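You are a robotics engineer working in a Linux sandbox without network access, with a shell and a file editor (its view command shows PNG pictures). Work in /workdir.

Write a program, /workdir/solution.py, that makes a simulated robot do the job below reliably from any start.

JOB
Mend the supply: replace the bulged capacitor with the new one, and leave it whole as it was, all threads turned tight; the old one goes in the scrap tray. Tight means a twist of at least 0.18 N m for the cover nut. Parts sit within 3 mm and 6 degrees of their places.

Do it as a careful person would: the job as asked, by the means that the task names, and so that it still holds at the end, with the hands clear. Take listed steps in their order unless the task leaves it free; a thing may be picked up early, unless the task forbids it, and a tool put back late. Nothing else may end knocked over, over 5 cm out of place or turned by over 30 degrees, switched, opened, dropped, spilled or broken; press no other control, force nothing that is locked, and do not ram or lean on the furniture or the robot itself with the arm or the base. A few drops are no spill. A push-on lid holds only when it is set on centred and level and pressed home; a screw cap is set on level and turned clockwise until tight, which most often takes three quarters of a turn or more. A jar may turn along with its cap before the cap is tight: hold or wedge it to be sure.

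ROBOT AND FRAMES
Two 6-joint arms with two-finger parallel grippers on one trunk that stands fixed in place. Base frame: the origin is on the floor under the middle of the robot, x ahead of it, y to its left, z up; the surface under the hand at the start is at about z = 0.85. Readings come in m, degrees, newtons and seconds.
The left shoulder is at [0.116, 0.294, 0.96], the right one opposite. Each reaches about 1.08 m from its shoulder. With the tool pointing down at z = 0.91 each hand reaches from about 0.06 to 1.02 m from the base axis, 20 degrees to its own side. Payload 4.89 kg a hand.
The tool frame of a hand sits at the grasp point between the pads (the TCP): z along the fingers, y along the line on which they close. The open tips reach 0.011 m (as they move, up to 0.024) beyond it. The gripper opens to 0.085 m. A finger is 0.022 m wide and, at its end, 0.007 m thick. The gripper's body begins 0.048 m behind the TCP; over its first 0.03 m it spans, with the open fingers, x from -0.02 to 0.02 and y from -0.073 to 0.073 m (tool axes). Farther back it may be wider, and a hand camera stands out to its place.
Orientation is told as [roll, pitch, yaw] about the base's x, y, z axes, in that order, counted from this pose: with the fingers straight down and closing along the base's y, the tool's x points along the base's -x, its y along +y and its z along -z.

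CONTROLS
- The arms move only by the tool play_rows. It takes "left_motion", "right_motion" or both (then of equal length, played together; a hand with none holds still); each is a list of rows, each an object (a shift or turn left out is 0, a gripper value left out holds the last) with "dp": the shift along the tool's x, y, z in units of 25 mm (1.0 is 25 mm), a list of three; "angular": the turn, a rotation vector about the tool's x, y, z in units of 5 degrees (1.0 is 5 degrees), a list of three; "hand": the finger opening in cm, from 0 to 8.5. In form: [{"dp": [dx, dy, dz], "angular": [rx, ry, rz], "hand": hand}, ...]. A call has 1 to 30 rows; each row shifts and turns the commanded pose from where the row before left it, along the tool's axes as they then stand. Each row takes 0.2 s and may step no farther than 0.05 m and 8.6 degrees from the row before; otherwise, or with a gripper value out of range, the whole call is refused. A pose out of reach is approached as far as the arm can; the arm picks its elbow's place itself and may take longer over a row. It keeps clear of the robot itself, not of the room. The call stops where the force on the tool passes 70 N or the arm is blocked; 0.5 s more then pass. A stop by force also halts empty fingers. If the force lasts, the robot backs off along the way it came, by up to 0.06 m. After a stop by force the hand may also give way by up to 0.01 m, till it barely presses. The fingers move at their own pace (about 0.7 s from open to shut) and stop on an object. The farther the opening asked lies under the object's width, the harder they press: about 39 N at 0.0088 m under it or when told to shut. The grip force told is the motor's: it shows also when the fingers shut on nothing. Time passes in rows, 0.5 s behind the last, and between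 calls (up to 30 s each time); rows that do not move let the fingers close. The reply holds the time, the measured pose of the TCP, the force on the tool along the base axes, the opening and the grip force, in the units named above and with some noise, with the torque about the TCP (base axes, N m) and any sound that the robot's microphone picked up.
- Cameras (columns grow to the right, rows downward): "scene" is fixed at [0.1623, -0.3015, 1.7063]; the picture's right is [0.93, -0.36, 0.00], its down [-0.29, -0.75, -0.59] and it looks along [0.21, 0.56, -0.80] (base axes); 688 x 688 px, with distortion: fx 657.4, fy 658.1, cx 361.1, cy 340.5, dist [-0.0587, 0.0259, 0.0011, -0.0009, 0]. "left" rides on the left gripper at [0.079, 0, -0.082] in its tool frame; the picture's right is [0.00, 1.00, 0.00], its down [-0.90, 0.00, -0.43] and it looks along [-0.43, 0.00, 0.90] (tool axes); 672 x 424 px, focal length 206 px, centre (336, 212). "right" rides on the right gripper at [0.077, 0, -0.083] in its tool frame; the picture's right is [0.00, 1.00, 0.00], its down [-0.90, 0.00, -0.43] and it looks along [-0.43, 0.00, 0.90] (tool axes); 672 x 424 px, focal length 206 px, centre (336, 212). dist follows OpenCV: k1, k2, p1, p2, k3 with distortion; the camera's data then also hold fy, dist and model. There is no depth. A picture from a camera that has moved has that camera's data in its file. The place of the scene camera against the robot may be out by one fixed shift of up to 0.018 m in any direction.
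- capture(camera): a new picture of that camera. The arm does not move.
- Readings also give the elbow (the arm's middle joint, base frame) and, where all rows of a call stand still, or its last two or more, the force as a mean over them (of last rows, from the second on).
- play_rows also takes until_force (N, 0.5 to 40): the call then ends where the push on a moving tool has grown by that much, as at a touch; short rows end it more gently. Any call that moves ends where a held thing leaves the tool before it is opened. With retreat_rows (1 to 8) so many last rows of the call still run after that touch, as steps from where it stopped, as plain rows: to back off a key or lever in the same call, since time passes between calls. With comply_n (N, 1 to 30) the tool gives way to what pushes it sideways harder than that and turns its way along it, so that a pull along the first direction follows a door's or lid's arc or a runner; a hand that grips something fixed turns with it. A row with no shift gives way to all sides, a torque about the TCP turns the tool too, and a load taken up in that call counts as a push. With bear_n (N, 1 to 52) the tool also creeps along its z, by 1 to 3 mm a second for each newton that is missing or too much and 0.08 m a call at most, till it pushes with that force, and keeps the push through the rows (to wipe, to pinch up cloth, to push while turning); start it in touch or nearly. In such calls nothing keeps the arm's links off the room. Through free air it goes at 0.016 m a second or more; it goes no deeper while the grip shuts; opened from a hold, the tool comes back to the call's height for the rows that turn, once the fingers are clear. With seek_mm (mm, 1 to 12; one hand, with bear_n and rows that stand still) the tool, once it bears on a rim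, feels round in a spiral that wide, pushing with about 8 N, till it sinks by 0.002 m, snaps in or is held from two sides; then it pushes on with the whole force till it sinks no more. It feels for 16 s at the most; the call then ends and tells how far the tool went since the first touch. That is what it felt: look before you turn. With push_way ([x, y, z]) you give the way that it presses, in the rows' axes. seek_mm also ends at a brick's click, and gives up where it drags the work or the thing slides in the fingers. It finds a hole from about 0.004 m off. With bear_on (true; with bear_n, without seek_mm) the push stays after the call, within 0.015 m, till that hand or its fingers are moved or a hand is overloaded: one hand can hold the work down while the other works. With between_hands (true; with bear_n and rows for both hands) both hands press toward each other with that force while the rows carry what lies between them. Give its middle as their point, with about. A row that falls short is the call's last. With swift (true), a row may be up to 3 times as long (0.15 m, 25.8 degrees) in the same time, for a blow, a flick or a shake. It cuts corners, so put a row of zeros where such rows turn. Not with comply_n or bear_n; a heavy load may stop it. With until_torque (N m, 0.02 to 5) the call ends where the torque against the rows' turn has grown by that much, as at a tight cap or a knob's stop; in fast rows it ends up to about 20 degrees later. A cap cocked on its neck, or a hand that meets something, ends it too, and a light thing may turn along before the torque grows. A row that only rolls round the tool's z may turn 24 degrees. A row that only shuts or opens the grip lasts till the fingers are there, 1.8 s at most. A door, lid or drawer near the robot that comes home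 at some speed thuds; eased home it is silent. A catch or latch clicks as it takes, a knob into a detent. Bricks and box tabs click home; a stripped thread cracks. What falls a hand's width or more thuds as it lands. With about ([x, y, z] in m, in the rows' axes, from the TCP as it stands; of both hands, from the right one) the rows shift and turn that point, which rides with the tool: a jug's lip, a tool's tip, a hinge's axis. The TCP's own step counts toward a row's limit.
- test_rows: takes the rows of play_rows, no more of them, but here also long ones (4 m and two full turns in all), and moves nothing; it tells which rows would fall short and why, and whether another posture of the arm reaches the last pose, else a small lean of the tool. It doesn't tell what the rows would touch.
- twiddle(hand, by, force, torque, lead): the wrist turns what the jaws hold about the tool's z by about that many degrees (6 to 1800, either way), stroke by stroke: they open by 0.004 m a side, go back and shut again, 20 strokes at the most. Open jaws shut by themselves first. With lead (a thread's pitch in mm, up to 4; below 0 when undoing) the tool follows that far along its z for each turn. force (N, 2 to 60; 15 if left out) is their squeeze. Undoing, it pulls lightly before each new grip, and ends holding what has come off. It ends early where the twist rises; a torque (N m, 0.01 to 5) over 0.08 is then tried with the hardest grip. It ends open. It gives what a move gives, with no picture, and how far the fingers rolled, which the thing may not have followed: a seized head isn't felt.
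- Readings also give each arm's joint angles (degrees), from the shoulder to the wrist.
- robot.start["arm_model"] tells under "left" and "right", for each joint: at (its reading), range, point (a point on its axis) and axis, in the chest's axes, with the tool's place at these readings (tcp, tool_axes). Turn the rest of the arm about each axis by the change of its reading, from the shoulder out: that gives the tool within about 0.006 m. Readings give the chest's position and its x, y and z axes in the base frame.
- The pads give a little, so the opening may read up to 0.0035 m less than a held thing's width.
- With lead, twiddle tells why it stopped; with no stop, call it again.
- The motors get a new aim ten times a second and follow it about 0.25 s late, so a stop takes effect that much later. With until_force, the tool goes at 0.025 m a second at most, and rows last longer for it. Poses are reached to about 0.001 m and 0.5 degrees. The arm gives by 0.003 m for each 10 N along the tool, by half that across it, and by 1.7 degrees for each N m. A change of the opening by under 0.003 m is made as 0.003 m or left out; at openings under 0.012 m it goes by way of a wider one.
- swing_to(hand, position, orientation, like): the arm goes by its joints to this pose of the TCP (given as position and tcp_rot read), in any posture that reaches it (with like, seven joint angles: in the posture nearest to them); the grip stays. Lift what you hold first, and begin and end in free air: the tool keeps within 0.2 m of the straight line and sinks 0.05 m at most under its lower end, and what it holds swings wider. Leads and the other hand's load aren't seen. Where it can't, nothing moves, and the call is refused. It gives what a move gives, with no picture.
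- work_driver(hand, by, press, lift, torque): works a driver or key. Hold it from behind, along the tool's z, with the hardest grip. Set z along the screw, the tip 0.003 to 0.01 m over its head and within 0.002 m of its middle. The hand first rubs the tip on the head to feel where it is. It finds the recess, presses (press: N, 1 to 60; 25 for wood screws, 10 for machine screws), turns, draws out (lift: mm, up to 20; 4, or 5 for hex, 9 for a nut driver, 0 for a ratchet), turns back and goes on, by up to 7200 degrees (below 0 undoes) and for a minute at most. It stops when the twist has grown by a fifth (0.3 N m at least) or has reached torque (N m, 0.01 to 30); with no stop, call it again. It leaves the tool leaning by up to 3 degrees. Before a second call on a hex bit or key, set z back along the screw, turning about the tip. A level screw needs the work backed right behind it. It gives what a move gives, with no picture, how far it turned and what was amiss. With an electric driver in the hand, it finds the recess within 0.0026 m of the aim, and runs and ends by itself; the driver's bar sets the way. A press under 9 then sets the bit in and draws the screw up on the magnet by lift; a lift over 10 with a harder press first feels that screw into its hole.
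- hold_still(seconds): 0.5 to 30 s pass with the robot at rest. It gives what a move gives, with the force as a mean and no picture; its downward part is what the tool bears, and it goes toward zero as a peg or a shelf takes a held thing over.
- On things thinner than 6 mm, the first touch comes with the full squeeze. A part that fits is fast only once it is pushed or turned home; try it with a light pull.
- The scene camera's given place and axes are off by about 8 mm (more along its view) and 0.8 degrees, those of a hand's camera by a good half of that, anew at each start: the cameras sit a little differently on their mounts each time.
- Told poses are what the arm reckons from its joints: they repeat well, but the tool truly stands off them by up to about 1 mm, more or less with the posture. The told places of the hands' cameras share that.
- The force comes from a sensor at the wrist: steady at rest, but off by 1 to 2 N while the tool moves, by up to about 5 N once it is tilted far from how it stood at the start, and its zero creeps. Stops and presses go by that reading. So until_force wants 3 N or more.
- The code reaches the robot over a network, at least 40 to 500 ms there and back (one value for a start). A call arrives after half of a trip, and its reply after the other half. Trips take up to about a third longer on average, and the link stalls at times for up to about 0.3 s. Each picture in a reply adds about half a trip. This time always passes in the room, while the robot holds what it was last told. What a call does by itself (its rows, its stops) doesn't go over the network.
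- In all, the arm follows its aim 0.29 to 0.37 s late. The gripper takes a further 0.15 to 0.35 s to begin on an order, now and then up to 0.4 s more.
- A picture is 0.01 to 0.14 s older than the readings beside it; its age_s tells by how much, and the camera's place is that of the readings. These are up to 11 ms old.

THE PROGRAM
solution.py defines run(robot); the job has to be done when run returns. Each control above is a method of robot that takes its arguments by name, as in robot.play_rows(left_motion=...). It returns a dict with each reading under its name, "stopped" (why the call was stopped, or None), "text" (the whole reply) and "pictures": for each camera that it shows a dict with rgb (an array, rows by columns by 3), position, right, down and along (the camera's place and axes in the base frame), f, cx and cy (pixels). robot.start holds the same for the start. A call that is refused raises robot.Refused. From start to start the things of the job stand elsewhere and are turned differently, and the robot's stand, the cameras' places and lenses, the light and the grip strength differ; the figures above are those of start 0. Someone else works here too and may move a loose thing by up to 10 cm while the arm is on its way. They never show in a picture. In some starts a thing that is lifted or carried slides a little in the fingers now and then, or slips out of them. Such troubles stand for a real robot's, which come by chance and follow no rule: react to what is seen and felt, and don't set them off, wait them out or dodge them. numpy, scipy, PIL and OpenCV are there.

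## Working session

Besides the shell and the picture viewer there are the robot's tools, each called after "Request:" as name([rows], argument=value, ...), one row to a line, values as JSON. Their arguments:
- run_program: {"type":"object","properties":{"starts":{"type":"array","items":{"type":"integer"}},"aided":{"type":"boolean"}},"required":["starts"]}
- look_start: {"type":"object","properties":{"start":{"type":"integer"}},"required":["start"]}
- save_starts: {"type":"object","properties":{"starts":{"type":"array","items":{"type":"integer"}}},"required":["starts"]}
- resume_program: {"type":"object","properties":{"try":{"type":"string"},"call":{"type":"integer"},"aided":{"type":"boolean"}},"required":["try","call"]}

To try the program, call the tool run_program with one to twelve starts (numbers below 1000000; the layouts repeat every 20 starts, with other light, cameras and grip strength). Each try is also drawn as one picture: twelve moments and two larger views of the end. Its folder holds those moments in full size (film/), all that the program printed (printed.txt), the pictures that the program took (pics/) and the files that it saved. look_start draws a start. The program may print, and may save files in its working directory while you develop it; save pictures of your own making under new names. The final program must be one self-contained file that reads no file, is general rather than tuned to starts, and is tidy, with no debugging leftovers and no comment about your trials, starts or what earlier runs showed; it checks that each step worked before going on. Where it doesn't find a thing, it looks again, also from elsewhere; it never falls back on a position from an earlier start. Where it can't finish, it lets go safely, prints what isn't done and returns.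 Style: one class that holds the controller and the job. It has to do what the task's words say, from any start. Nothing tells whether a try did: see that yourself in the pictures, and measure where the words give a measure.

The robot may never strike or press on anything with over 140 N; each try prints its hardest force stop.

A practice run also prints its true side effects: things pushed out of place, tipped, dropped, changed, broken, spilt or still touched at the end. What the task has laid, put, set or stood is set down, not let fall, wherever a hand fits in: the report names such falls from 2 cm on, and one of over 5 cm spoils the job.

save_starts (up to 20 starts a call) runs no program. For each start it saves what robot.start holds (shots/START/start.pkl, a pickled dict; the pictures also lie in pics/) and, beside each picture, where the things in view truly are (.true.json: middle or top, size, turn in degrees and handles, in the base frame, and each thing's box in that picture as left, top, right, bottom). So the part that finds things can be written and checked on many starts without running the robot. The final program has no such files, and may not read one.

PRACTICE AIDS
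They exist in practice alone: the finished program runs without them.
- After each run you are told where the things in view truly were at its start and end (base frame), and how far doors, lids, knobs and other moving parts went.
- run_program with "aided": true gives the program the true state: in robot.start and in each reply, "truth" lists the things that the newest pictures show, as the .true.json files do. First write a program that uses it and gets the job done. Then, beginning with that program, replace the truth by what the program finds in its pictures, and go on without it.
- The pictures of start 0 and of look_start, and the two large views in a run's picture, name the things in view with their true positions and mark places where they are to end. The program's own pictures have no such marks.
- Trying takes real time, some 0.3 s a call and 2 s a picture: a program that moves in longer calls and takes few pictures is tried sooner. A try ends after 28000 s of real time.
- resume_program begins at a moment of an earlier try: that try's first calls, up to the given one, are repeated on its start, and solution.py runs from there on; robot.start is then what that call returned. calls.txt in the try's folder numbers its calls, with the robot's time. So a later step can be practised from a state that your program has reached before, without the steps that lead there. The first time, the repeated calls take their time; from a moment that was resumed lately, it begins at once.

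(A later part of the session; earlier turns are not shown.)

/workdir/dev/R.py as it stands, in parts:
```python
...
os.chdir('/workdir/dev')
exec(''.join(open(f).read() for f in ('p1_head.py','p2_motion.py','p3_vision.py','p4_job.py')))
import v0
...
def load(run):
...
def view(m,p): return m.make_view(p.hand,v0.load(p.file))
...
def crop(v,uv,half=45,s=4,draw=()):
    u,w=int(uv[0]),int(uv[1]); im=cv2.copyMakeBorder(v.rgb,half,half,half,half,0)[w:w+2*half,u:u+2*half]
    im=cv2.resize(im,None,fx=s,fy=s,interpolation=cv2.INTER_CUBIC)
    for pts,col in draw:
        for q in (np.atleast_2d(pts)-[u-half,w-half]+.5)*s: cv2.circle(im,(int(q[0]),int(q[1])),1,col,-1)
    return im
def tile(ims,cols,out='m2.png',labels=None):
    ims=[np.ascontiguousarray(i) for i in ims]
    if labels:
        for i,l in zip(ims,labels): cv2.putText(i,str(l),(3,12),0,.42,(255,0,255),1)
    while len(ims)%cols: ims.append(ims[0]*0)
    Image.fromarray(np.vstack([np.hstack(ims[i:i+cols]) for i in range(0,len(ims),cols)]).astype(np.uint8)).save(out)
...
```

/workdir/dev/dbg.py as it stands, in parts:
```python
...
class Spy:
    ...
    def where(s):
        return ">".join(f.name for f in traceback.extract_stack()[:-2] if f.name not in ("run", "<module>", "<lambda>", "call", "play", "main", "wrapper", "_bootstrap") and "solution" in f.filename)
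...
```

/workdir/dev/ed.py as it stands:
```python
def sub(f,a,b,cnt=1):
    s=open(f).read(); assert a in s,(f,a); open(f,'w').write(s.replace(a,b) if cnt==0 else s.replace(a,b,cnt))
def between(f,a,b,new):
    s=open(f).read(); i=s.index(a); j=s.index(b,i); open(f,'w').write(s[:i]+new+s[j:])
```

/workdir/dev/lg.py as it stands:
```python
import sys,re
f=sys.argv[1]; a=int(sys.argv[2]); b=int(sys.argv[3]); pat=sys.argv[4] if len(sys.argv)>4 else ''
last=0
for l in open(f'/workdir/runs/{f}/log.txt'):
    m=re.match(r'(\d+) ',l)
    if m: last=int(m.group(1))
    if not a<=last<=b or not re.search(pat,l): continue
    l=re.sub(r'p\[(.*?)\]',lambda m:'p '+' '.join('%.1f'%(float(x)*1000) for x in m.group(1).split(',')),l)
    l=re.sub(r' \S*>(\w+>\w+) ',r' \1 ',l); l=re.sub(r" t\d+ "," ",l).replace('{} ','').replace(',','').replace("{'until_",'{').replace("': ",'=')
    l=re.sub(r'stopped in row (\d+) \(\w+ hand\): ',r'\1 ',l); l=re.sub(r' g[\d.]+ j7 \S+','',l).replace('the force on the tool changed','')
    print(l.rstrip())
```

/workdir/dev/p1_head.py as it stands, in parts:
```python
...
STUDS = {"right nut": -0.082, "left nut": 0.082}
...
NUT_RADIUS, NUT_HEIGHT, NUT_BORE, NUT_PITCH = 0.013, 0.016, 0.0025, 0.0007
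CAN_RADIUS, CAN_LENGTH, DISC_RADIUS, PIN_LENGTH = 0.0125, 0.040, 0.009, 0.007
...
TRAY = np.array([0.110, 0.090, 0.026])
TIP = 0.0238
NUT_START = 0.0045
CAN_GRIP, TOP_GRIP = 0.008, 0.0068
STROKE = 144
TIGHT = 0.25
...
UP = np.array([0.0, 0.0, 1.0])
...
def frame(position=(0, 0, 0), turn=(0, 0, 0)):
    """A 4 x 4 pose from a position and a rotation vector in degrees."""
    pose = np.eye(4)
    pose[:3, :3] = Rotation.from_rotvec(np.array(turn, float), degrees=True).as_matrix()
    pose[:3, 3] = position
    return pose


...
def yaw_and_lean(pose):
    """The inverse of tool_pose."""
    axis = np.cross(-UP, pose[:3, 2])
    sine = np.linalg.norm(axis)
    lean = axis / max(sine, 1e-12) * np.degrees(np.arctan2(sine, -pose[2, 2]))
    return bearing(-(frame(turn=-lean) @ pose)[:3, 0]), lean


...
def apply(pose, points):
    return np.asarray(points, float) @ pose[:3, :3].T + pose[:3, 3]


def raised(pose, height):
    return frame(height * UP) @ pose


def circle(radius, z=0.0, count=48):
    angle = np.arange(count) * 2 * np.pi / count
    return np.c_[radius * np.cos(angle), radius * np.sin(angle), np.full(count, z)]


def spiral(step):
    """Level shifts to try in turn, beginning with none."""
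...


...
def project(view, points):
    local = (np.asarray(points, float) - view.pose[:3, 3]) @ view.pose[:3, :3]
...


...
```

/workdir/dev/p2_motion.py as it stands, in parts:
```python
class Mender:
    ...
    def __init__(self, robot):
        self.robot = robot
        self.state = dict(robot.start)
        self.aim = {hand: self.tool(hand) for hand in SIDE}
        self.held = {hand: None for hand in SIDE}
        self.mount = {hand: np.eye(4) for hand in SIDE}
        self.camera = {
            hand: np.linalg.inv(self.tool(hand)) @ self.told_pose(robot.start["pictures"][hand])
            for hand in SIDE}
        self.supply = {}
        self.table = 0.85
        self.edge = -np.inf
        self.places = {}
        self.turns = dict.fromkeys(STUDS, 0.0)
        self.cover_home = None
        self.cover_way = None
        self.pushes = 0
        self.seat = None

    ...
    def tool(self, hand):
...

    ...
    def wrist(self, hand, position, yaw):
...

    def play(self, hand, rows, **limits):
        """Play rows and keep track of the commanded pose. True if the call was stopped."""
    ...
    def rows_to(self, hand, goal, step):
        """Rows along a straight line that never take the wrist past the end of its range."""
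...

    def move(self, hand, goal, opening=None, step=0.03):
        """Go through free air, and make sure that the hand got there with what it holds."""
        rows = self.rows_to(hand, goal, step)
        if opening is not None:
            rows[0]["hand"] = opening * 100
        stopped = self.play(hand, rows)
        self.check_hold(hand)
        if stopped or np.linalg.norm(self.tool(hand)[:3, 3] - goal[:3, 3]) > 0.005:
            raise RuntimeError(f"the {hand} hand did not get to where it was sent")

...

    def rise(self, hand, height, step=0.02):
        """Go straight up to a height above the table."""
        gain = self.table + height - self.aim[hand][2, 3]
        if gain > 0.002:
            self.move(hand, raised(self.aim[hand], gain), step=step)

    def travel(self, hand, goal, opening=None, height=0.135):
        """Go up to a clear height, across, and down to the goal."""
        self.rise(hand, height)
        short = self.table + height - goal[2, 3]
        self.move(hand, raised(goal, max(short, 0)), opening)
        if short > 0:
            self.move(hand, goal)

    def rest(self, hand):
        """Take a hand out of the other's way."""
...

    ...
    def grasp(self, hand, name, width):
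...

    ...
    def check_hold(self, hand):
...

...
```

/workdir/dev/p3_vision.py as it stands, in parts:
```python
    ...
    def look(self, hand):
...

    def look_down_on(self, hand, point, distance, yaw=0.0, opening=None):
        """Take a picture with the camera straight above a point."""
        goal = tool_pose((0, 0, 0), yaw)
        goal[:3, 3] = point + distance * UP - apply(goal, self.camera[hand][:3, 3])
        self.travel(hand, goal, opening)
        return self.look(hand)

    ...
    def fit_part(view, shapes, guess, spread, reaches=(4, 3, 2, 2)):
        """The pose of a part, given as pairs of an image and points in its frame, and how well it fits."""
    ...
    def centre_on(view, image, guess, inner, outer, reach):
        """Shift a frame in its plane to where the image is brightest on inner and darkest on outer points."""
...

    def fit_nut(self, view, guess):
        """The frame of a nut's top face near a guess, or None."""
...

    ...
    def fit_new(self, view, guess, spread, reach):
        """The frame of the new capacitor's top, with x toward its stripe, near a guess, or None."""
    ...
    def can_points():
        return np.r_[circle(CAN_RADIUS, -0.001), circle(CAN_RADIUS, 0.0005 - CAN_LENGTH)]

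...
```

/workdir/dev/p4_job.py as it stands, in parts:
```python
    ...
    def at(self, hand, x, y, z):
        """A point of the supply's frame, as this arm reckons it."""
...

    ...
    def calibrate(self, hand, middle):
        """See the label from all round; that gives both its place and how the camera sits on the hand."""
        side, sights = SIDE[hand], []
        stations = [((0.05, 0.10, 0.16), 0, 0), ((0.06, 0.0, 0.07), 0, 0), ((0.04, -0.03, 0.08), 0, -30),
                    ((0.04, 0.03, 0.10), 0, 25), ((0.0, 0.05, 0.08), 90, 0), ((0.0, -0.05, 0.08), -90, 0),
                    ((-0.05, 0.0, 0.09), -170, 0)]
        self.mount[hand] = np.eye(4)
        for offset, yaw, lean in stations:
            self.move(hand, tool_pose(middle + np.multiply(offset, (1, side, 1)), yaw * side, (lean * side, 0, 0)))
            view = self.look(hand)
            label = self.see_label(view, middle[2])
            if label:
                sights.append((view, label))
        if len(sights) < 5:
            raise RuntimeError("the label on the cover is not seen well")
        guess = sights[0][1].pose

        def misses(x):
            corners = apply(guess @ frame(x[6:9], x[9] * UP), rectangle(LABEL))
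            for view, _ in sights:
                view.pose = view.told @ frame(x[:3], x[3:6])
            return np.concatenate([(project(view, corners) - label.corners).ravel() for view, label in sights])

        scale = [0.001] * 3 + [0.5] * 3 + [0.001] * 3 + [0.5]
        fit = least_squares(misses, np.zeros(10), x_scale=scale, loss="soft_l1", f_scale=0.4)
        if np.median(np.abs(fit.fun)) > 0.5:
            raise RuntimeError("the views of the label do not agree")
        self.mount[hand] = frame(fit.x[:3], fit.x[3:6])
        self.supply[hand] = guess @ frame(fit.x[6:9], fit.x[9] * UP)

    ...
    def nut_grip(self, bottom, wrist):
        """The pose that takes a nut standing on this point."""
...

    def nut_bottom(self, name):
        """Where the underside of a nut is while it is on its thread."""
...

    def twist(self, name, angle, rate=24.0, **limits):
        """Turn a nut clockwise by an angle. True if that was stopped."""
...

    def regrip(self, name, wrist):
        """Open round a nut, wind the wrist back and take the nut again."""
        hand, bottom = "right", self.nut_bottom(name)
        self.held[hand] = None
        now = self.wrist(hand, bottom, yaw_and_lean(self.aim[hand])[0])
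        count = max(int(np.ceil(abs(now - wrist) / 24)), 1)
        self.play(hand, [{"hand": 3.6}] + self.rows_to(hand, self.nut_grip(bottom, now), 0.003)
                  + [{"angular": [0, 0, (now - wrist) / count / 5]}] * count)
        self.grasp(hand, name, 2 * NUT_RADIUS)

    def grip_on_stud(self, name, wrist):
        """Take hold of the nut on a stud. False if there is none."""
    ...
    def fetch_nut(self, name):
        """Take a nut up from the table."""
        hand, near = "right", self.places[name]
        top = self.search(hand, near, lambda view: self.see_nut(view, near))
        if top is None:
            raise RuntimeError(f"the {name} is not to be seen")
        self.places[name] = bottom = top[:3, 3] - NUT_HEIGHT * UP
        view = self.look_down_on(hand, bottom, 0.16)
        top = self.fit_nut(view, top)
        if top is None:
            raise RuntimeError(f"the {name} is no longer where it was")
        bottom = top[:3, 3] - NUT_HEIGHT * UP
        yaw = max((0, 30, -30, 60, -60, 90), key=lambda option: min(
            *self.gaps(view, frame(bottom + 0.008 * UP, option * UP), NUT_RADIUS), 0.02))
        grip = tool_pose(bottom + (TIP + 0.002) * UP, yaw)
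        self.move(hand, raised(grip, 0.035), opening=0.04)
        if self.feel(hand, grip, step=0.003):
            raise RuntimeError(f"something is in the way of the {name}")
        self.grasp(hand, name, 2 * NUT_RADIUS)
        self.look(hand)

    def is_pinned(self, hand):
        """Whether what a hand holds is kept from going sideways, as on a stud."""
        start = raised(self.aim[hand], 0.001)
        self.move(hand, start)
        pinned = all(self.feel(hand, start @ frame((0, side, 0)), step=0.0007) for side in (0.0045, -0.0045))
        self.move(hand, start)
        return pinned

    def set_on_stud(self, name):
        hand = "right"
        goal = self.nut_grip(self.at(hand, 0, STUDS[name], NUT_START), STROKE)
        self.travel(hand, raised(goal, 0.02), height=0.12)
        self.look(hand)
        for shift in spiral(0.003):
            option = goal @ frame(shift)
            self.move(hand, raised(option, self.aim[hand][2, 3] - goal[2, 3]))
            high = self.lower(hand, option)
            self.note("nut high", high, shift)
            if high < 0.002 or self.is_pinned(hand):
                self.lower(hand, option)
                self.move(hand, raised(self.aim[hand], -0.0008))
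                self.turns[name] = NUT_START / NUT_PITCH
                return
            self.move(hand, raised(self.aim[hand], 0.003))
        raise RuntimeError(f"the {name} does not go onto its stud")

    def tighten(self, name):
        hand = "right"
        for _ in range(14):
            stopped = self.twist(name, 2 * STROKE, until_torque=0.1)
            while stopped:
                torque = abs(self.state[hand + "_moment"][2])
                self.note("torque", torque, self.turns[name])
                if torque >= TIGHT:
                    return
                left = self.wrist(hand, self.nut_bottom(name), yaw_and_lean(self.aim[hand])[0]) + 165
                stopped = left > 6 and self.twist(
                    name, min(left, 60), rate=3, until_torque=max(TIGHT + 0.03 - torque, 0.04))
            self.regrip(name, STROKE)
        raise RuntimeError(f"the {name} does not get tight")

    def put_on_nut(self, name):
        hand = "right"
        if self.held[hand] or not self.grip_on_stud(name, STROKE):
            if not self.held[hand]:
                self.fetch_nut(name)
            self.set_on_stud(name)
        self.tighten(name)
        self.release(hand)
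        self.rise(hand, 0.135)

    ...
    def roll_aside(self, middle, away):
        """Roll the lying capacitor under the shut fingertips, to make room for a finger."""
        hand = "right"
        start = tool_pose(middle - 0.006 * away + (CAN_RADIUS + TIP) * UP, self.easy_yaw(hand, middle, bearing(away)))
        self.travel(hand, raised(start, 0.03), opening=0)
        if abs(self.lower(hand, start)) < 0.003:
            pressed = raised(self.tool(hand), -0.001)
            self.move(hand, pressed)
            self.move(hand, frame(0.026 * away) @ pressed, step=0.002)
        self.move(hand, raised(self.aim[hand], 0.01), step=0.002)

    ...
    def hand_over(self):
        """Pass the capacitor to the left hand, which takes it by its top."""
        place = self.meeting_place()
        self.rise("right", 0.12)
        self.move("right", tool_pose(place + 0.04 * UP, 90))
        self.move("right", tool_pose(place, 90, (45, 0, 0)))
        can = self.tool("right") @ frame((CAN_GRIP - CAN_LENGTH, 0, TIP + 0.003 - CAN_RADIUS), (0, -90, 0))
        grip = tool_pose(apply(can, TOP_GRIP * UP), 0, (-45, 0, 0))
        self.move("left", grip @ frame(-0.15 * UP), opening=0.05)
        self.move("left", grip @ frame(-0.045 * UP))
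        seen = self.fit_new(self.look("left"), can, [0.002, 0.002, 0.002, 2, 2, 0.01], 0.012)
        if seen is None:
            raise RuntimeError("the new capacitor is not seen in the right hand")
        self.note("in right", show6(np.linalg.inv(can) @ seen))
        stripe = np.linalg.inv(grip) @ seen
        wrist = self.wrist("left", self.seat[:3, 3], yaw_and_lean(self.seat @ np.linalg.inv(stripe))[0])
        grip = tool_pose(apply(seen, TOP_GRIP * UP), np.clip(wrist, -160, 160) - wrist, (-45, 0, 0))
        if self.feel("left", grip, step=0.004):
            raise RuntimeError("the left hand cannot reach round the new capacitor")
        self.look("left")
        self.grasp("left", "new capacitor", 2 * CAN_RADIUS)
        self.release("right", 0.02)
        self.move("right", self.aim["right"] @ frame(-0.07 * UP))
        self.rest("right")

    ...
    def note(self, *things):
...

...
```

```bash
cd /workdir/dev && python3 lg.py 019_start31 230 242 | cut -c1-120; python3 lg.py 019_start21 208 214 | cut -c1-120;  python3 lg.py 019_start34 362 376| cut -c1-130; python3 lg.py 019_start34 408 424| cut -c1-130; python3 lg.py 019_start22 188 202| cut -c1-130
```

```text
230 r rise>move p 407.7 -429.2 970.6 r[0.1 -0.1 89.8] F[0.0 0.7 -1.2] M[-0.08 0.0 -0.02] w0.044
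231 r travel>move p 364.1 -41.1 970.1 r[0.0 0.8 90.3] F[-0.2 0.2 -1.0] M[-0.02 -0.04 -0.02] w0.044
232 r travel>move p 364.1 -41.6 946.2 r[0.0 0.7 90.3] F[0.2 0.5 -0.8] M[-0.07 0.04 -0.01] w0.044
233 PIC right attempt>put_on_cover>look
234 r put_on_cover>move p 363.8 -42.0 941.9 r[0.1 0.0 90.3] F[-0.4 1.2 -0.8] M[-0.15 -0.06 0.0] w0.044
235 r lower>feel {force=4.0} p 363.8 -42.1 935.5 r[0.1 0.0 90.3] F[-0.2 0.7 -1.2] M[-0.08 -0.03 -0.01] w0.044
236 r lower>feel {force=4.0} p 363.8 -41.9 933.5 r[0.1 -0.2 90.3] F[-0.1 0.6 1.0] M[0.0 0.01 0.01] w0.044 STOP 6
NOTE cover high 0.0117 [0. 0. 0.] [ -0.45  -0.66   1.07   0.13   0.79 -90.02]
237 r put_on_cover>move p 365.1 -41.9 946.5 r[0.1 0.0 89.8] F[0.0 0.4 -1.3] M[-0.06 -0.01 0.0] w0.044
238 PIC right attempt>put_on_cover>look
239 r put_on_cover>move p 366.8 -41.9 942.1 r[0.1 -0.1 89.8] F[0.0 0.7 -1.1] M[-0.09 0.0 -0.02] w0.044
240 r lower>feel {force=4.0} p 367.0 -41.6 935.4 r[0.1 -0.1 89.8] F[0.2 0.9 -0.3] M[-0.12 0.03 -0.01] w0.044
241 r lower>feel {force=4.0} p 366.7 -41.8 921.5 r[0.1 -0.1 89.8] F[-0.8 0.5 0.1] M[-0.05 -0.12 0.0] w0.044 STOP 18 the 
NOTE cover high -0.0003 [0.0017 0.     0.    ] [ -0.44  -0.66   1.06   0.18   0.78 -90.02]
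242 r release>fingers p 366.7 -41.8 921.5 r[0.1 -0.1 89.8] F[-0.7 0.7 0.4] M[-0.09 -0.1 -0.01] w0.064
208 r rise>move p 494.0 -412.5 970.3 r[0.1 -0.1 89.8] F[-0.3 -0.2 -1.2] M[0.03 -0.06 0.0] w0.044
209 r travel>move p 417.7 -40.5 969.5 r[0.1 0.3 89.7] F[-0.5 -0.6 -0.4] M[0.13 -0.1 0.01] w0.044
210 r travel>move p 417.4 -40.6 947.3 r[0.5 0.6 89.7] F[-0.9 -0.8 -0.3] M[0.13 -0.13 0.02] w0.044
211 PIC right attempt>put_on_cover>look
212 r put_on_cover>move p 417.9 -40.1 940.6 r[0.4 -0.1 89.7] F[-0.5 0.0 -0.1] M[0.01 -0.08 0.0] w0.044
213 r lower>feel {force=4.0} p 417.9 -40.0 934.6 r[0.4 -0.1 89.7] F[0.2 0.1 -0.4] M[0.01 0.03 0.02] w0.044
214 r lower>feel {force=4.0} p 417.4 -39.9 932.2 r[0.4 -0.1 89.7] F[-0.6 0.1 -0.5] M[0.01 -0.09 0.03] w0.044 STOP 6
NOTE cover high 0.0117 [0. 0. 0.] [  0.44   0.24  -0.34   0.08   0.73 -90.16]
362 r travel>move p 466.4 -121.2 970.5 r[0.1 0.2 165.3] F[-0.4 -0.1 -0.5] M[0.02 -0.06 -0.01] w0.0255
363 PIC right attempt>put_on_nut>set_on_stud>look
364 r set_on_stud>move p 466.4 -121.3 970.6 r[0.1 0.2 165.2] F[-0.6 -0.2 -0.6] M[0.03 -0.09 -0.01] w0.0255
365 r lower>feel {force=4.0} p 466.7 -121.5 964.3 r[0.1 0.1 165.2] F[-0.3 0.5 -0.7] M[-0.06 -0.04 0.0] w0.0255
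366 r lower>feel {force=4.0} p 466.6 -121.7 955.4 r[0.1 0.1 165.2] F[-0.4 1.4 0.0] M[-0.19 -0.04 0.01] w0.0255 STOP 13 the force o
NOTE nut high 0.0048 [0. 0. 0.]
367 r is_pinned>move p 466.7 -121.7 955.9 r[0.1 0.2 165.2] F[-0.5 0.5 -0.8] M[-0.06 -0.07 0.0] w0.0255
368 r attempt>put_on_nut>set_on_stud>is_pinned><genexpr>>feel {force=4.0} p 465.2 -125.9 956.0 r[0.1 0.2 165.2] F[0.0 0.5 -0.7] M[
369 r is_pinned>move p 466.5 -121.3 955.9 r[0.1 0.1 165.2] F[-0.3 0.9 -1.0] M[-0.14 -0.06 -0.01] w0.0255
370 r set_on_stud>move p 466.8 -121.5 959.1 r[0.1 0.2 165.2] F[-0.2 0.5 -0.6] M[-0.06 -0.03 -0.02] w0.0255
371 r set_on_stud>move p 469.0 -122.3 959.2 r[0.1 0.1 165.2] F[-0.2 0.8 -0.8] M[-0.12 -0.02 -0.01] w0.0255
372 r lower>feel {force=4.0} p 468.8 -122.3 955.1 r[0.1 0.1 165.2] F[-0.5 1.3 -0.1] M[-0.17 -0.08 -0.01] w0.0255 STOP 7
NOTE nut high 0.0045 [0.003 0.    0.   ]
373 r is_pinned>move p 468.7 -122.5 956.1 r[0.0 0.0 165.2] F[-0.5 0.7 -0.6] M[-0.07 -0.06 0.0] w0.0255
374 r attempt>put_on_nut>set_on_stud>is_pinned><genexpr>>feel {force=4.0} p 467.1 -126.9 955.8 r[-0.2 -0.3 165.2] F[-0.8 0.5 -0.4]
375 r is_pinned>move p 468.5 -122.4 955.6 r[-0.1 -0.3 165.2] F[-0.4 0.1 -0.6] M[-0.01 -0.06 -0.01] w0.0255
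376 r set_on_stud>move p 468.8 -122.6 959.1 r[-0.2 -0.3 165.2] F[-0.6 -0.2 -0.9] M[0.04 -0.08 -0.02] w0.0255
408 l back_off>feel {force=4.0} p 449.7 479.3 1231.4 r[0.1 0.4 0.2] F[-0.5 -0.5 -0.5] M[0.1 -0.05 -0.02] w0.0531
409 l back_off>move p 449.3 479.3 1271.2 r[0.1 0.3 0.2] F[0.2 -1.9 -0.3] M[0.28 0.05 -0.02] w0.0531
410 r back_off>feel {force=4.0} p 460.1 -120.6 979.3 r[0.1 0.2 165.2] F[0.1 1.6 -0.8] M[-0.22 0.03 -0.03] w0.0255
411 r back_off>move p 460.0 -120.6 1019.3 r[0.1 0.1 165.2] F[0.1 0.6 -0.9] M[-0.09 0.02 -0.02] w0.0255
412 r travel>move p 465.4 -122.8 971.0 r[-0.2 -0.2 164.9] F[0.0 0.6 -0.3] M[-0.1 0.0 -0.01] w0.0255
413 PIC right attempt>put_on_nut>set_on_stud>look
414 r set_on_stud>move p 465.5 -122.9 971.0 r[-0.2 -0.3 164.7] F[0.0 1.0 0.4] M[-0.14 0.0 -0.01] w0.0255
415 r lower>feel {force=4.0} p 465.0 -122.2 964.5 r[-0.2 -0.3 164.7] F[0.1 0.9 -0.2] M[-0.12 0.02 0.01] w0.0255
416 r lower>feel {force=4.0} p 464.9 -122.1 953.1 r[-0.2 -0.3 164.7] F[-0.2 0.3 -0.5] M[-0.04 -0.02 -0.02] w0.0255 STOP 16 the for
NOTE nut high 0.0025 [0. 0. 0.]
417 r is_pinned>move p 465.2 -122.4 953.3 r[-0.3 -0.4 164.7] F[-1.7 2.0 0.2] M[-0.03 0.01 -0.01] w0.0255
418 r attempt>put_on_nut>set_on_stud>is_pinned><genexpr>>feel {force=4.0} p 464.9 -124.2 955.0 r[-0.4 -0.3 164.8] F[-0.5 1.3 1.4] 
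419 r attempt>put_on_nut>set_on_stud>is_pinned><genexpr>>feel {force=4.0} p 464.7 -120.6 953.6 r[-0.2 0.0 164.8] F[-0.2 0.2 -0.9] 
420 r is_pinned>move p 465.8 -121.9 954.0 r[0.0 -0.7 164.8] F[-2.0 1.5 0.4] M[-0.07 0.03 -0.01] w0.0255
421 r lower>feel {force=4.0} p 465.2 -121.8 953.3 r[0.0 -0.7 164.8] F[-0.9 0.4 0.5] M[-0.04 -0.04 -0.02] w0.0255 STOP 4
422 r set_on_stud>move p 465.0 -121.8 953.2 r[0.3 -0.3 164.8] F[-1.0 1.2 2.7] M[-0.05 0.07 -0.01] w0.0255
423 r tighten>twist {torque=0.1} p 465.3 -123.0 952.4 r[-0.3 -0.4 -123.3] F[-2.7 -2.1 0.8] M[-0.13 0.04 -0.01] w0.0255
424 r tighten>regrip p 465.7 -122.8 950.3 r[0.1 0.3 164.8] F[-0.7 0.1 -1.0] M[0.0 -0.09 -0.01] w0.036
188 l rise>move p 416.8 -140.4 1001.7 r[-44.9 -0.2 -0.3] F[-0.9 1.8 -1.5] M[-0.29 -0.04 0.08] w0.0245
189 l travel>move p 414.4 60.3 1001.6 r[0.0 0.5 7.0] F[0.1 0.3 0.7] M[-0.03 -0.02 0.01] w0.0245
190 l travel>move p 414.2 60.6 940.9 r[0.0 0.5 7.0] F[0.2 0.9 0.9] M[-0.14 0.0 0.01] w0.0245
191 PIC left attempt>fit_in_new>has_slid>look
NOTE slid 0.8594 [ 0.1691 -0.0817  0.0002]
192 l lower>feel {force=4.0} p 414.0 60.8 927.0 r[0.0 0.5 7.0] F[0.1 0.3 1.6] M[-0.04 -0.05 0.02] w0.0245 STOP 18
193 l push_home>feel {force=10} p 414.1 60.4 926.9 r[0.0 0.5 7.1] F[0.0 0.2 1.2] M[-0.06 -0.07 0.13] w0.0245 STOP 6
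194 l push_home>feel {force=20} p 414.3 60.3 926.3 r[-0.1 0.2 7.4] F[0.8 0.5 1.4] M[-0.15 0.03 0.28] w0.0245 STOP 11
195 l push_home>feel {force=30} p 414.8 60.2 924.9 r[-0.1 -0.3 6.8] F[3.8 -0.3 -1.6] M[-0.11 -0.29 0.28] w0.0245 STOP 15
196 l push_home>feel {force=40} p 414.6 60.0 915.8 r[-0.1 -0.7 6.5] F[0.2 6.0 37.6] M[0.07 -0.07 0.09] w0.0248  snap
197 l push_home>feel {force=3} p 414.7 60.0 915.7 r[-0.1 -0.5 6.8] F[4.4 0.5 1.5] M[-0.09 -0.26 0.13] w0.0248 STOP 11
198 l push_home>feel {force=40} p 414.5 60.3 909.7 r[-0.1 -0.3 6.6] F[3.8 0.0 2.4] M[-0.12 -0.37 0.13] w0.0248 STOP 24
NOTE deep -0.005 -0.0111
199 PIC left attempt>fit_in_new>look
200 l release>fingers p 414.5 60.3 909.6 r[-0.1 -0.3 6.4] F[-0.2 0.7 1.2] M[-0.13 -0.05 0.03] w0.0332
201 l rise>move p 412.2 59.7 986.0 r[0.0 0.4 6.9] F[-0.3 1.0 0.5] M[-0.14 -0.08 -0.01] w0.0332
202 l travel>move p 491.0 60.3 989.8 r[0.0 0.7 0.2] F[0.2 0.5 1.1] M[-0.11 0.02 0.02] w0.0332
```

```bash
cd /workdir/dev && cat > t7.py <<'E'
from R import *
ims=[];lab=[]
for run in [f'019_start{s}' for s in (20,21,22,27,31,34)]+['018_start8','018_start12']:
    m,P=load(run)
    C=np.array([t for t in m.truth0 if t['name']=='capacitor cover'][0]['centre'])+[0,0,.005]
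    R_=[r for r in m.rec if r['name']!='capture']
    rel=[r for r in R_ if 'fit_in_new>release' in r['where']][-1]; pre=[r for r in R_ if r['n']<rel['n']][-1]
    m.state.update(pre['o']); T=m.tool('left'); F=np.array(pre['o']['left_force'])
    seat=m.seat[:3,3]
    print('==',run,'true in-hand',(np.linalg.inv(T)@np.r_[C,1])[:3]*1e3,'by seat',(np.linalg.inv(T)@np.r_[seat,1])[:3]*1e3,'F',T[:3,:3].T@F)
    for p in P:
        if p.hand=='left' and ('hand_over' in p.where or 'held_new' in p.where or 'has_slid' in p.where or p.where.endswith('fit_in_new>look')):
            v=view(m,p)
            if 'hand_over' in p.where and 'first' not in p.__dict__ and not any('hand_over' in q.where for q in P if q.n<p.n):
                g=v.tool@frame((TOP_GRIP+.045)*UP,(180,0,0))
            else: g=v.tool@frame(TOP_GRIP*UP,(180,0,0))
            c=m.fit_new(v,g,[0.002, 0.0005, 0.002, 0.3, 1, 0.01],.008)
            c2,h=m.fit_part(v,[(v.red,circle(DISC_RADIUS))],g if c is None else c,[.003,.003,.003,.01,.01,.01],(3,2,2))
            print('   ',p.n,p.where.split('>')[-2],None if c is None else (np.linalg.inv(v.tool)@c)[:3,3]*1e3,(np.linalg.inv(v.tool)@c2)[:3,3]*1e3)
            if 'held_new' in p.where and c is not None and len(ims)<8:
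                ims.append(crop(v,project(v,apply(c,[0,0,-.015])),45,4,[(project(v,apply(c,circle(DISC_RADIUS))),(255,0,0)),(project(v,apply(c,m.can_points())),(0,255,0))])); lab.append(run)
tile(ims,4,labels=lab)
E
python3 t7.py
```

```text
== 019_start20 true in-hand [-0.26 -0.58  7.4 ] by seat [-1.02  0.09  7.24] F [-0.59 -0.29 -1.4 ]
    179 hand_over [-1.68  1.41 52.67] [-0.9   1.57 51.12]
    181 hand_over [-1.53  0.61  7.72] [-0.22  0.75  6.29]
    187 held_new [-1.38  0.18  8.07] [-0.24  0.2   6.79]
    191 has_slid [-0.71  0.31  7.14] [-0.02  0.22  6.54]
    197 fit_in_new [-1.09  0.1   7.57] [-0.    0.17  6.45]
== 019_start21 true in-hand [-1.16  0.09  5.71] by seat [-0.61 -0.29  5.49] F [-0.12  0.9  -0.6 ]
    175 hand_over [-0.91  0.12 51.28] [ 0.06  0.27 49.58]
    177 hand_over [-1.25 -0.28  6.74] [-0.02 -0.24  5.39]
    183 held_new [-1.3   0.05  6.63] [-0.33  0.03  5.56]
    187 has_slid [-1.06  0.05  6.22] [-0.26  0.03  5.47]
    194 fit_in_new [-1.07  0.14  6.1 ] [-0.17  0.07  5.21]
== 019_start22 true in-hand [-1.47 -0.48 -3.29] by seat [-1.53 -0.08 -3.69] F [-3.79 -0.44 -2.38]
    179 hand_over [-1.72  1.25 51.16] [-1.02  1.29 49.97]
    181 hand_over [-1.52  0.65  7.19] [-0.94  0.71  6.49]
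    187 held_new [-1.49  0.02  7.42] [-0.75 -0.    6.53]
    191 has_slid [-1.32 -0.08  7.11] [-0.76 -0.05  6.5 ]
    199 fit_in_new None [ 0.47 -1.01  7.83]
== 019_start27 true in-hand [-2.35 -0.23  7.65] by seat [-2.53 -0.41  6.99] F [ 0.22 -3.43  0.22]
    205 hand_over [-2.47  0.36 51.95] [-1.98  0.4  51.02]
    207 hand_over [-1.95  0.56  7.07] [-1.32  0.57  6.26]
    213 held_new [-2.85  0.35  8.2 ] [-2.06  0.23  7.23]
    217 has_slid [-2.44  0.19  7.64] [-1.97  0.24  7.1 ]
    224 fit_in_new [-2.37  0.22  7.37] [-1.79  0.15  6.74]
== 019_start31 true in-hand [0.41 0.31 6.91] by seat [0.44 0.41 6.33] F [-1.63  3.34 -0.23]
    197 hand_over [ 0.98  1.54 51.47] [ 1.68  1.53 50.  ]
    199 hand_over [0.87 0.27 6.83] [1.61 0.24 5.86]
    205 held_new [ 0.35 -0.17  7.51] [ 1.28 -0.17  6.35]
    209 has_slid [ 1.21 -0.11  6.31] [ 1.4  -0.21  6.22]
    216 fit_in_new [ 0.59 -0.19  7.  ] [ 1.35 -0.22  6.25]
== 019_start34 true in-hand [-1.57  0.05  7.28] by seat [-1.79  0.05  6.94] F [0.98 4.6  0.05]
    223 hand_over [-2.27  1.58 52.01] [-1.94  1.61 51.43]
    225 hand_over [-2.24  0.13  8.  ] [-1.94  0.2   7.63]
    231 held_new [-2.42  0.18  8.24] [-2.17  0.2   7.94]
    235 has_slid [-2.04  0.18  7.77] [-2.07  0.18  7.8 ]
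    241 fit_in_new [-1.98  0.24  7.65] [-1.78  0.27  7.46]
== 018_start8 true in-hand [ 1.7  -0.08  7.4 ] by seat [1.28 0.16 6.22] F [-0.61 -0.79 -0.2 ]
    179 hand_over [ 0.19 -0.34 51.99] [ 0.35 -0.32 51.67]
    181 hand_over [ 0.49 -0.15  7.29] [ 0.78 -0.08  6.9 ]
    185 hand_over [0.36 0.07 7.6 ] [0.7  0.04 7.18]
    188 held_new [0.36 0.07 7.6 ] [0.73 0.04 7.13]
    191 fit_in_new [0.48 0.13 7.41] [0.77 0.1  7.08]
    193 held_new [0.62 0.09 7.21] [0.86 0.09 6.98]
    198 fit_in_new [ 0.48 -0.04  7.24] [0.75 0.05 6.78]
== 018_start12 true in-hand [-0.82  0.46  6.19] by seat [0.28 0.37 5.84] F [-0.25 -1.01 -0.8 ]
    219 hand_over [ 0.35 -0.22 50.97] [ 1.12 -0.22 49.37]
    221 hand_over [-0.06 -0.22  6.66] [ 1.02 -0.17  5.3 ]
    225 hand_over [-0.24  0.38  7.01] [0.95 0.4  5.52]
    228 held_new [-0.27  0.38  7.04] [1.02 0.39 5.43]
    231 fit_in_new [-0.31  0.24  6.89] [0.71 0.39 5.71]
    233 held_new [0.44 0.37 5.92] [0.82 0.38 5.61]
    239 fit_in_new [-0.29  0.33  6.47] [0.95 0.39 5.23]
```

View /workdir/dev/m2.png

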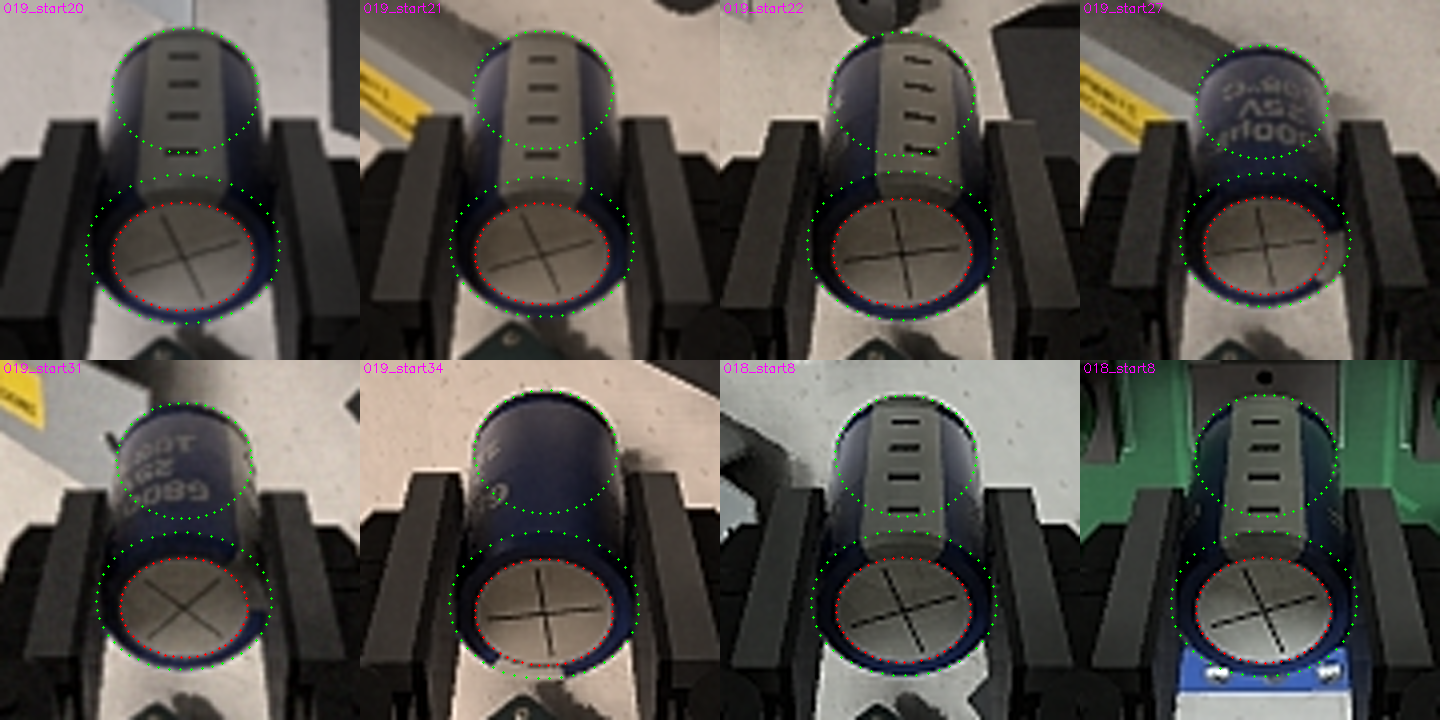

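```bash
cd /workdir/dev && cat > e3.py <<'E'
from ed import *
between('p2_motion.py','    def move(self','    def rise(','''    def correct(self, hand):
        """Draw the reckoned command toward the pose that the hand really has in free air."""
        miss = np.linalg.inv(self.aim[hand]) @ self.tool(hand)
        turn = Rotation.from_matrix(miss[:3, :3]).as_rotvec(degrees=True)
        self.aim[hand] = self.aim[hand] @ frame(0.75 * miss[:3, 3], 0.5 * turn)

    def move(self, hand, goal, opening=None, step=0.03):
        """Go through free air, and make sure that the hand got there with what it holds."""
        rows = self.rows_to(hand, goal, step)
        if opening is not None:
            rows[0]["hand"] = opening * 100
        stopped = self.play(hand, rows)
        self.check_hold(hand)
        if stopped or np.linalg.norm(self.tool(hand)[:3, 3] - goal[:3, 3]) > 0.008:
            raise RuntimeError(f"the {hand} hand did not get to where it was sent")
        self.correct(hand)

    def press(self, hand, goal):
        """Go a short way while in touch with something."""
        self.play(hand, self.rows_to(hand, goal, 0.002))

    def feel(self, hand, goal, force=4.0, step=0.001):
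        """Go toward a pose until something is touched. True on a touch."""
        touched = self.play(hand, self.rows_to(hand, goal, step), until_force=force)
        self.check_hold(hand)
        return touched

    def reach(self, hand, grip, name):
        """Bring the open fingers round a thing."""
        if self.feel(hand, grip, step=0.003):
            raise RuntimeError(f"something is in the way of the {name}")

    def lower(self, hand, goal, beyond=0.004):
        """Come down on a pose where a touch is due. Gives how far above it the hand stopped."""
        for height, step in ((0.014, 0.004), (-beyond, 0.001)):
            if self.aim[hand][2, 3] > goal[2, 3] + height and self.feel(hand, raised(goal, height), step=step):
                break
        return self.tool(hand)[2, 3] - goal[2, 3]

''')
sub('p3_vision.py','''        self.travel(hand, goal, opening)
''','''        self.travel(hand, raised(goal, max(self.table + CLEAR - goal[2, 3], 0)), opening)
''')
sub('p1_head.py','TIP = 0.0238\n','TIP = 0.0238\nCLEAR = 0.135\n')
sub('p2_motion.py','height=0.135','height=CLEAR')
sub('p4_job.py','0.135','CLEAR',0)
import re
s=open('p4_job.py').read()
s=re.sub(r'        if self.feel\(hand, grip, step=0.003\):\n            raise RuntimeError\(f"something is in the way of the \{name\}"\)','        self.reach(hand, grip, name)',s)
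s=re.sub(r'( +)if self.feel\(hand, grip, step=0.003\):\n +raise RuntimeError\("something is in the way of the ([a-z ]+)"\)',r'\1self.reach(hand, grip, "\2")',s)
open('p4_job.py','w').write(s)
between('p4_job.py','    def is_pinned','    def put_on_nut','''    def is_pinned(self, hand):
        """Whether what a hand holds is kept from going sideways, as on a stud."""
        start = raised(self.aim[hand], 0.001)
        self.press(hand, start)
        pinned = all(self.feel(hand, start @ frame((0, side, 0)), step=0.0007) for side in (0.0045, -0.0045))
        self.press(hand, start)
        return pinned

    def set_on_stud(self, name):
        hand = "right"
        goal = self.nut_grip(self.at(hand, 0, STUDS[name], NUT_START), STROKE) @ frame(-self.nut_offset)
        self.travel(hand, raised(goal, 0.025), height=0.12)
        self.look(hand)
        for shift in spiral(0.002):
            option = goal @ frame(shift)
            self.move(hand, raised(option, self.aim[hand][2, 3] - goal[2, 3] - 0.002))
            high = self.lower(hand, option)
            self.note("nut high", high, shift)
            if high < 0.0018 or self.is_pinned(hand):
                self.lower(hand, option)
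                self.press(hand, raised(self.aim[hand], -0.0008))
                self.turns[name] = NUT_START / NUT_PITCH
                return
            self.move(hand, raised(self.aim[hand], 0.005))
        raise RuntimeError(f"the {name} does not go onto its stud")

    def torque(self):
        """The twist that the right hand bears at rest."""
        readings = [self.robot.hold_still(seconds=0.5)["right_moment"][2] for _ in range(2)]
        self.note("torque", readings)
        return abs(np.mean(readings))

    def tighten(self, name):
        hand, torque = "right", 0.0
        for _ in range(40):
            room = self.wrist(hand, self.nut_bottom(name), yaw_and_lean(self.aim[hand])[0]) + STROKE
            if torque >= 0.06 and room > -15:
                self.twist(name, np.clip((TIGHT + 0.03 - torque) / 0.009, 4, 12), rate=4)
            elif room < 10:
                self.regrip(name, STROKE)
                torque = 0.0
                continue
            elif not self.twist(name, room, until_torque=0.12):
                continue
            torque = self.torque()
            if torque >= TIGHT:
                return
        raise RuntimeError(f"the {name} does not get tight")

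''')
sub('p4_job.py','''        self.grasp(hand, name, 2 * NUT_RADIUS)
        self.look(hand)
''','''        view = self.look(hand)
        top = self.fit_nut(view, top)
        if top is None:
            raise RuntimeError(f"the {name} is no longer where it was")
        self.grasp(hand, name, 2 * NUT_RADIUS)
        self.nut_offset = apply(np.linalg.inv(view.tool), top[:3, 3]) * (1, 0, 0)
        self.note("nut offset", apply(np.linalg.inv(view.tool), top[:3, 3]) * 1000)
''')
sub('p2_motion.py','        self.pushes = 0\n','        self.nut_offset = np.zeros(3)\n        self.pushes = 0\n')
sub('p4_job.py','''            self.move(hand, pressed)
            self.move(hand, frame(0.026 * away) @ pressed, step=0.002)''','''            self.press(hand, pressed)
            self.press(hand, frame(0.026 * away) @ pressed)''')
sub('p4_job.py','''        if self.feel("left", grip, step=0.004):
            raise RuntimeError("the left hand cannot reach round the new capacitor")
''','''        self.reach("left", grip, "new capacitor")
''')
sub('p4_job.py','view = self.look_down_on(hand, bottom, 0.16)','view = self.look_down_on(hand, bottom, 0.2)')
sub('p3_vision.py','np.r_[circle(CAN_RADIUS, -0.001), circle(CAN_RADIUS, 0.0005 - CAN_LENGTH)]','np.r_[circle(CAN_RADIUS - 0.0002, -0.001), circle(CAN_RADIUS - 0.0002, 0.0005 - CAN_LENGTH)]')
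E
python3 e3.py && ./build.sh dbg && python3 t7.py | grep -e == -e held_new | cut -c1-110; cat > t6.py <<'E'
from R import *
ims=[];lab=[]
for run in [f'019_start{s}' for s in (20,21,22,27,31,34)]:
    m,P=load(run)
    for p in P:
        if p.where.endswith('fetch_nut>look') or p.where.endswith('set_on_stud>look'):
            v=view(m,p); g=frame(apply(v.tool,[0,0,TIP+.002-NUT_HEIGHT])); n=m.fit_nut(v,g)
            print(run,p.n,p.where.split('>')[-2],None if n is None else (np.linalg.inv(v.tool)@n)[:3,3]*1e3)
E
python3 t6.py
```

```text
1118 ../solution.py
== 019_start20 true in-hand [-0.26 -0.58  7.4 ] by seat [-1.02  0.09  7.24] F [-0.59 -0.29 -1.4 ]
    187 held_new [-0.84  0.19  7.46] [-0.11  0.2   6.66]
== 019_start21 true in-hand [-1.16  0.09  5.71] by seat [-0.61 -0.29  5.49] F [-0.12  0.9  -0.6 ]
    183 held_new [-0.87  0.06  6.14] [-0.2   0.03  5.43]
== 019_start22 true in-hand [-1.47 -0.48 -3.29] by seat [-1.53 -0.08 -3.69] F [-3.79 -0.44 -2.38]
    187 held_new [-0.95  0.01  6.77] [-0.63 -0.    6.4 ]
== 019_start27 true in-hand [-2.35 -0.23  7.65] by seat [-2.53 -0.41  6.99] F [ 0.22 -3.43  0.22]
    213 held_new [-2.35  0.33  7.58] [-1.89  0.23  7.05]
== 019_start31 true in-hand [0.41 0.31 6.91] by seat [0.44 0.41 6.33] F [-1.63  3.34 -0.23]
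    205 held_new [ 0.83 -0.17  6.92] [ 1.42 -0.17  6.19]
== 019_start34 true in-hand [-1.57  0.05  7.28] by seat [-1.79  0.05  6.94] F [0.98 4.6  0.05]
    231 held_new [-1.97  0.18  7.69] [-2.06  0.2   7.81]
== 018_start8 true in-hand [ 1.7  -0.08  7.4 ] by seat [1.28 0.16 6.22] F [-0.61 -0.79 -0.2 ]
    188 held_new [0.81 0.08 7.02] [0.87 0.04 6.98]
    193 held_new [1.05 0.08 6.72] [1.03 0.09 6.79]
== 018_start12 true in-hand [-0.82  0.46  6.19] by seat [0.28 0.37 5.84] F [-0.25 -1.01 -0.8 ]
    228 held_new [0.24 0.39 6.38] [1.15 0.39 5.29]
    233 held_new [0.71 0.37 5.59] [0.96 0.39 5.45]
019_start20 230 fetch_nut None
019_start20 233 set_on_stud None
019_start21 255 fetch_nut None
019_start21 258 set_on_stud None
019_start21 307 fetch_nut None
019_start21 310 set_on_stud None
019_start22 232 fetch_nut None
019_start22 235 set_on_stud None
019_start22 296 fetch_nut None
019_start22 299 set_on_stud None
019_start27 269 fetch_nut None
019_start27 272 set_on_stud None
019_start27 321 fetch_nut None
019_start27 324 set_on_stud None
019_start31 254 fetch_nut None
019_start31 257 set_on_stud None
019_start34 288 fetch_nut None
019_start34 291 set_on_stud None
019_start34 360 fetch_nut None
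019_start34 363 set_on_stud None
019_start34 413 set_on_stud None
```

```bash
cd /workdir/dev && cat > t6.py <<'E'
from R import *
ims=[];lab=[]
def bore(self,view,guess,reach=.006):
    dark=-np.minimum(view.grey,70)
    guess,contrast=self.centre_on(view,dark,guess,circle(0.0012,count=8),np.r_[circle(0.0045,count=16),circle(0.007,count=16)],reach)
    pose,(hits,)=self.fit_part(view,[(dark,circle(NUT_BORE))],guess,[.002,.002,1e-5,.01,.01,.01],(2,2))
    return pose,contrast,hits
for run in [f'019_start{s}' for s in (20,21,22,27,31,34)]:
    m,P=load(run)
    for p in P:
        if p.where.endswith('fetch_nut>look') or p.where.endswith('set_on_stud>look'):
            v=view(m,p); g=frame(apply(v.tool,[0,0,TIP+.002-NUT_HEIGHT]))
            if 'fetch' in p.where: g[2,3]=m.table+NUT_HEIGHT
            n,c,h=bore(m,v,g)
            body = np.r_[circle(NUT_RADIUS - 0.0003, -0.001), circle(NUT_RADIUS - 0.0003, 0.001 - NUT_HEIGHT)]
            n2,h2=m.fit_part(v,[(-np.minimum(v.grey,130),body)],n,[.004,.0003,1e-5,.01,.01,.01],(3,2,2))
            print(run,p.n,p.where.split('>')[-2],(np.linalg.inv(v.tool)@n)[:3,3]*1e3,round(c),round(h,2),(np.linalg.inv(v.tool)@n2)[:3,3]*1e3,round(h2[0],2))
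            ims.append(crop(v,project(v,apply(n,[0,0,-.005])),32,3,[(project(v,apply(n,circle(NUT_BORE,count=8))),(255,0,0))])); lab.append(f'{run[9:]} {p.n}')
tile(ims,8,labels=lab)
E
python3 t6.py
```

```text
019_start20 230 fetch_nut [1.11 0.2  9.57] 10 0.88 [0.81 0.24 9.57] 0.32
019_start20 233 set_on_stud [0.84 0.07 9.8 ] 16 1.0 [-0.32 -0.2   9.8 ] 0.23
019_start21 255 fetch_nut [0.12 0.12 9.55] 20 1.0 [-0.24  0.18  9.55] 0.38
019_start21 258 set_on_stud [0.04 0.21 9.8 ] 23 1.0 [-2.89  0.17  9.83] 0.42
019_start21 307 fetch_nut [-0.25  0.12  9.98] 29 1.0 [-0.78  0.16  9.98] 0.42
019_start21 310 set_on_stud [-0.02  0.17  9.8 ] 23 1.0 [-2.17  0.6   9.81] 0.21
019_start22 232 fetch_nut [ 0.3  -0.57 10.97] 15 0.88 [ 0.14 -0.5  10.97] 0.42
019_start22 235 set_on_stud [ 1.39 -0.49  9.82] 18 1.0 [ 1.35 -0.52  9.82] 0.36
019_start22 296 fetch_nut [-0.43 -0.52 10.46] 22 1.0 [-0.67 -0.45 10.46] 0.48
019_start22 299 set_on_stud [-2.42 -0.54  9.81] 18 1.0 [-5.22 -0.54  9.83] 0.53
019_start27 269 fetch_nut [0.82 0.04 9.43] 11 1.0 [0.54 0.16 9.43] 0.36
019_start27 272 set_on_stud [0.38 0.06 9.8 ] 24 1.0 [-2.87 -0.22  9.82] 0.38
019_start27 321 fetch_nut [ 0.16  0.14 10.84] 9 0.81 [-0.14  0.12 10.84] 0.3
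019_start27 324 set_on_stud [1.04 0.18 9.8 ] 18 1.0 [-2.6   0.29  9.81] 0.44
019_start31 254 fetch_nut [ 1.32 -0.78 10.71] 14 1.0 [ 1.06 -0.7  10.71] 0.53
019_start31 257 set_on_stud [ 2.25 -0.63  9.79] 20 1.0 [ 2.23 -0.83  9.79] 0.23
019_start34 288 fetch_nut [-0.04 -0.03  9.51] 19 0.88 [-0.37 -0.    9.51] 0.38
019_start34 291 set_on_stud [0.07 0.01 9.8 ] 19 1.0 [-0.45 -0.12  9.8 ] 0.32
019_start34 360 fetch_nut [ 2.95 -0.11 10.24] 12 0.81 [ 2.71 -0.06 10.24] 0.52
019_start34 363 set_on_stud [ 2.81 -0.05  9.8 ] 19 1.0 [1.61 0.2  9.8 ] 0.33
019_start34 413 set_on_stud [ 2.78 -0.05  9.78] 18 1.0 [0.02 0.48 9.8 ] 0.45
```

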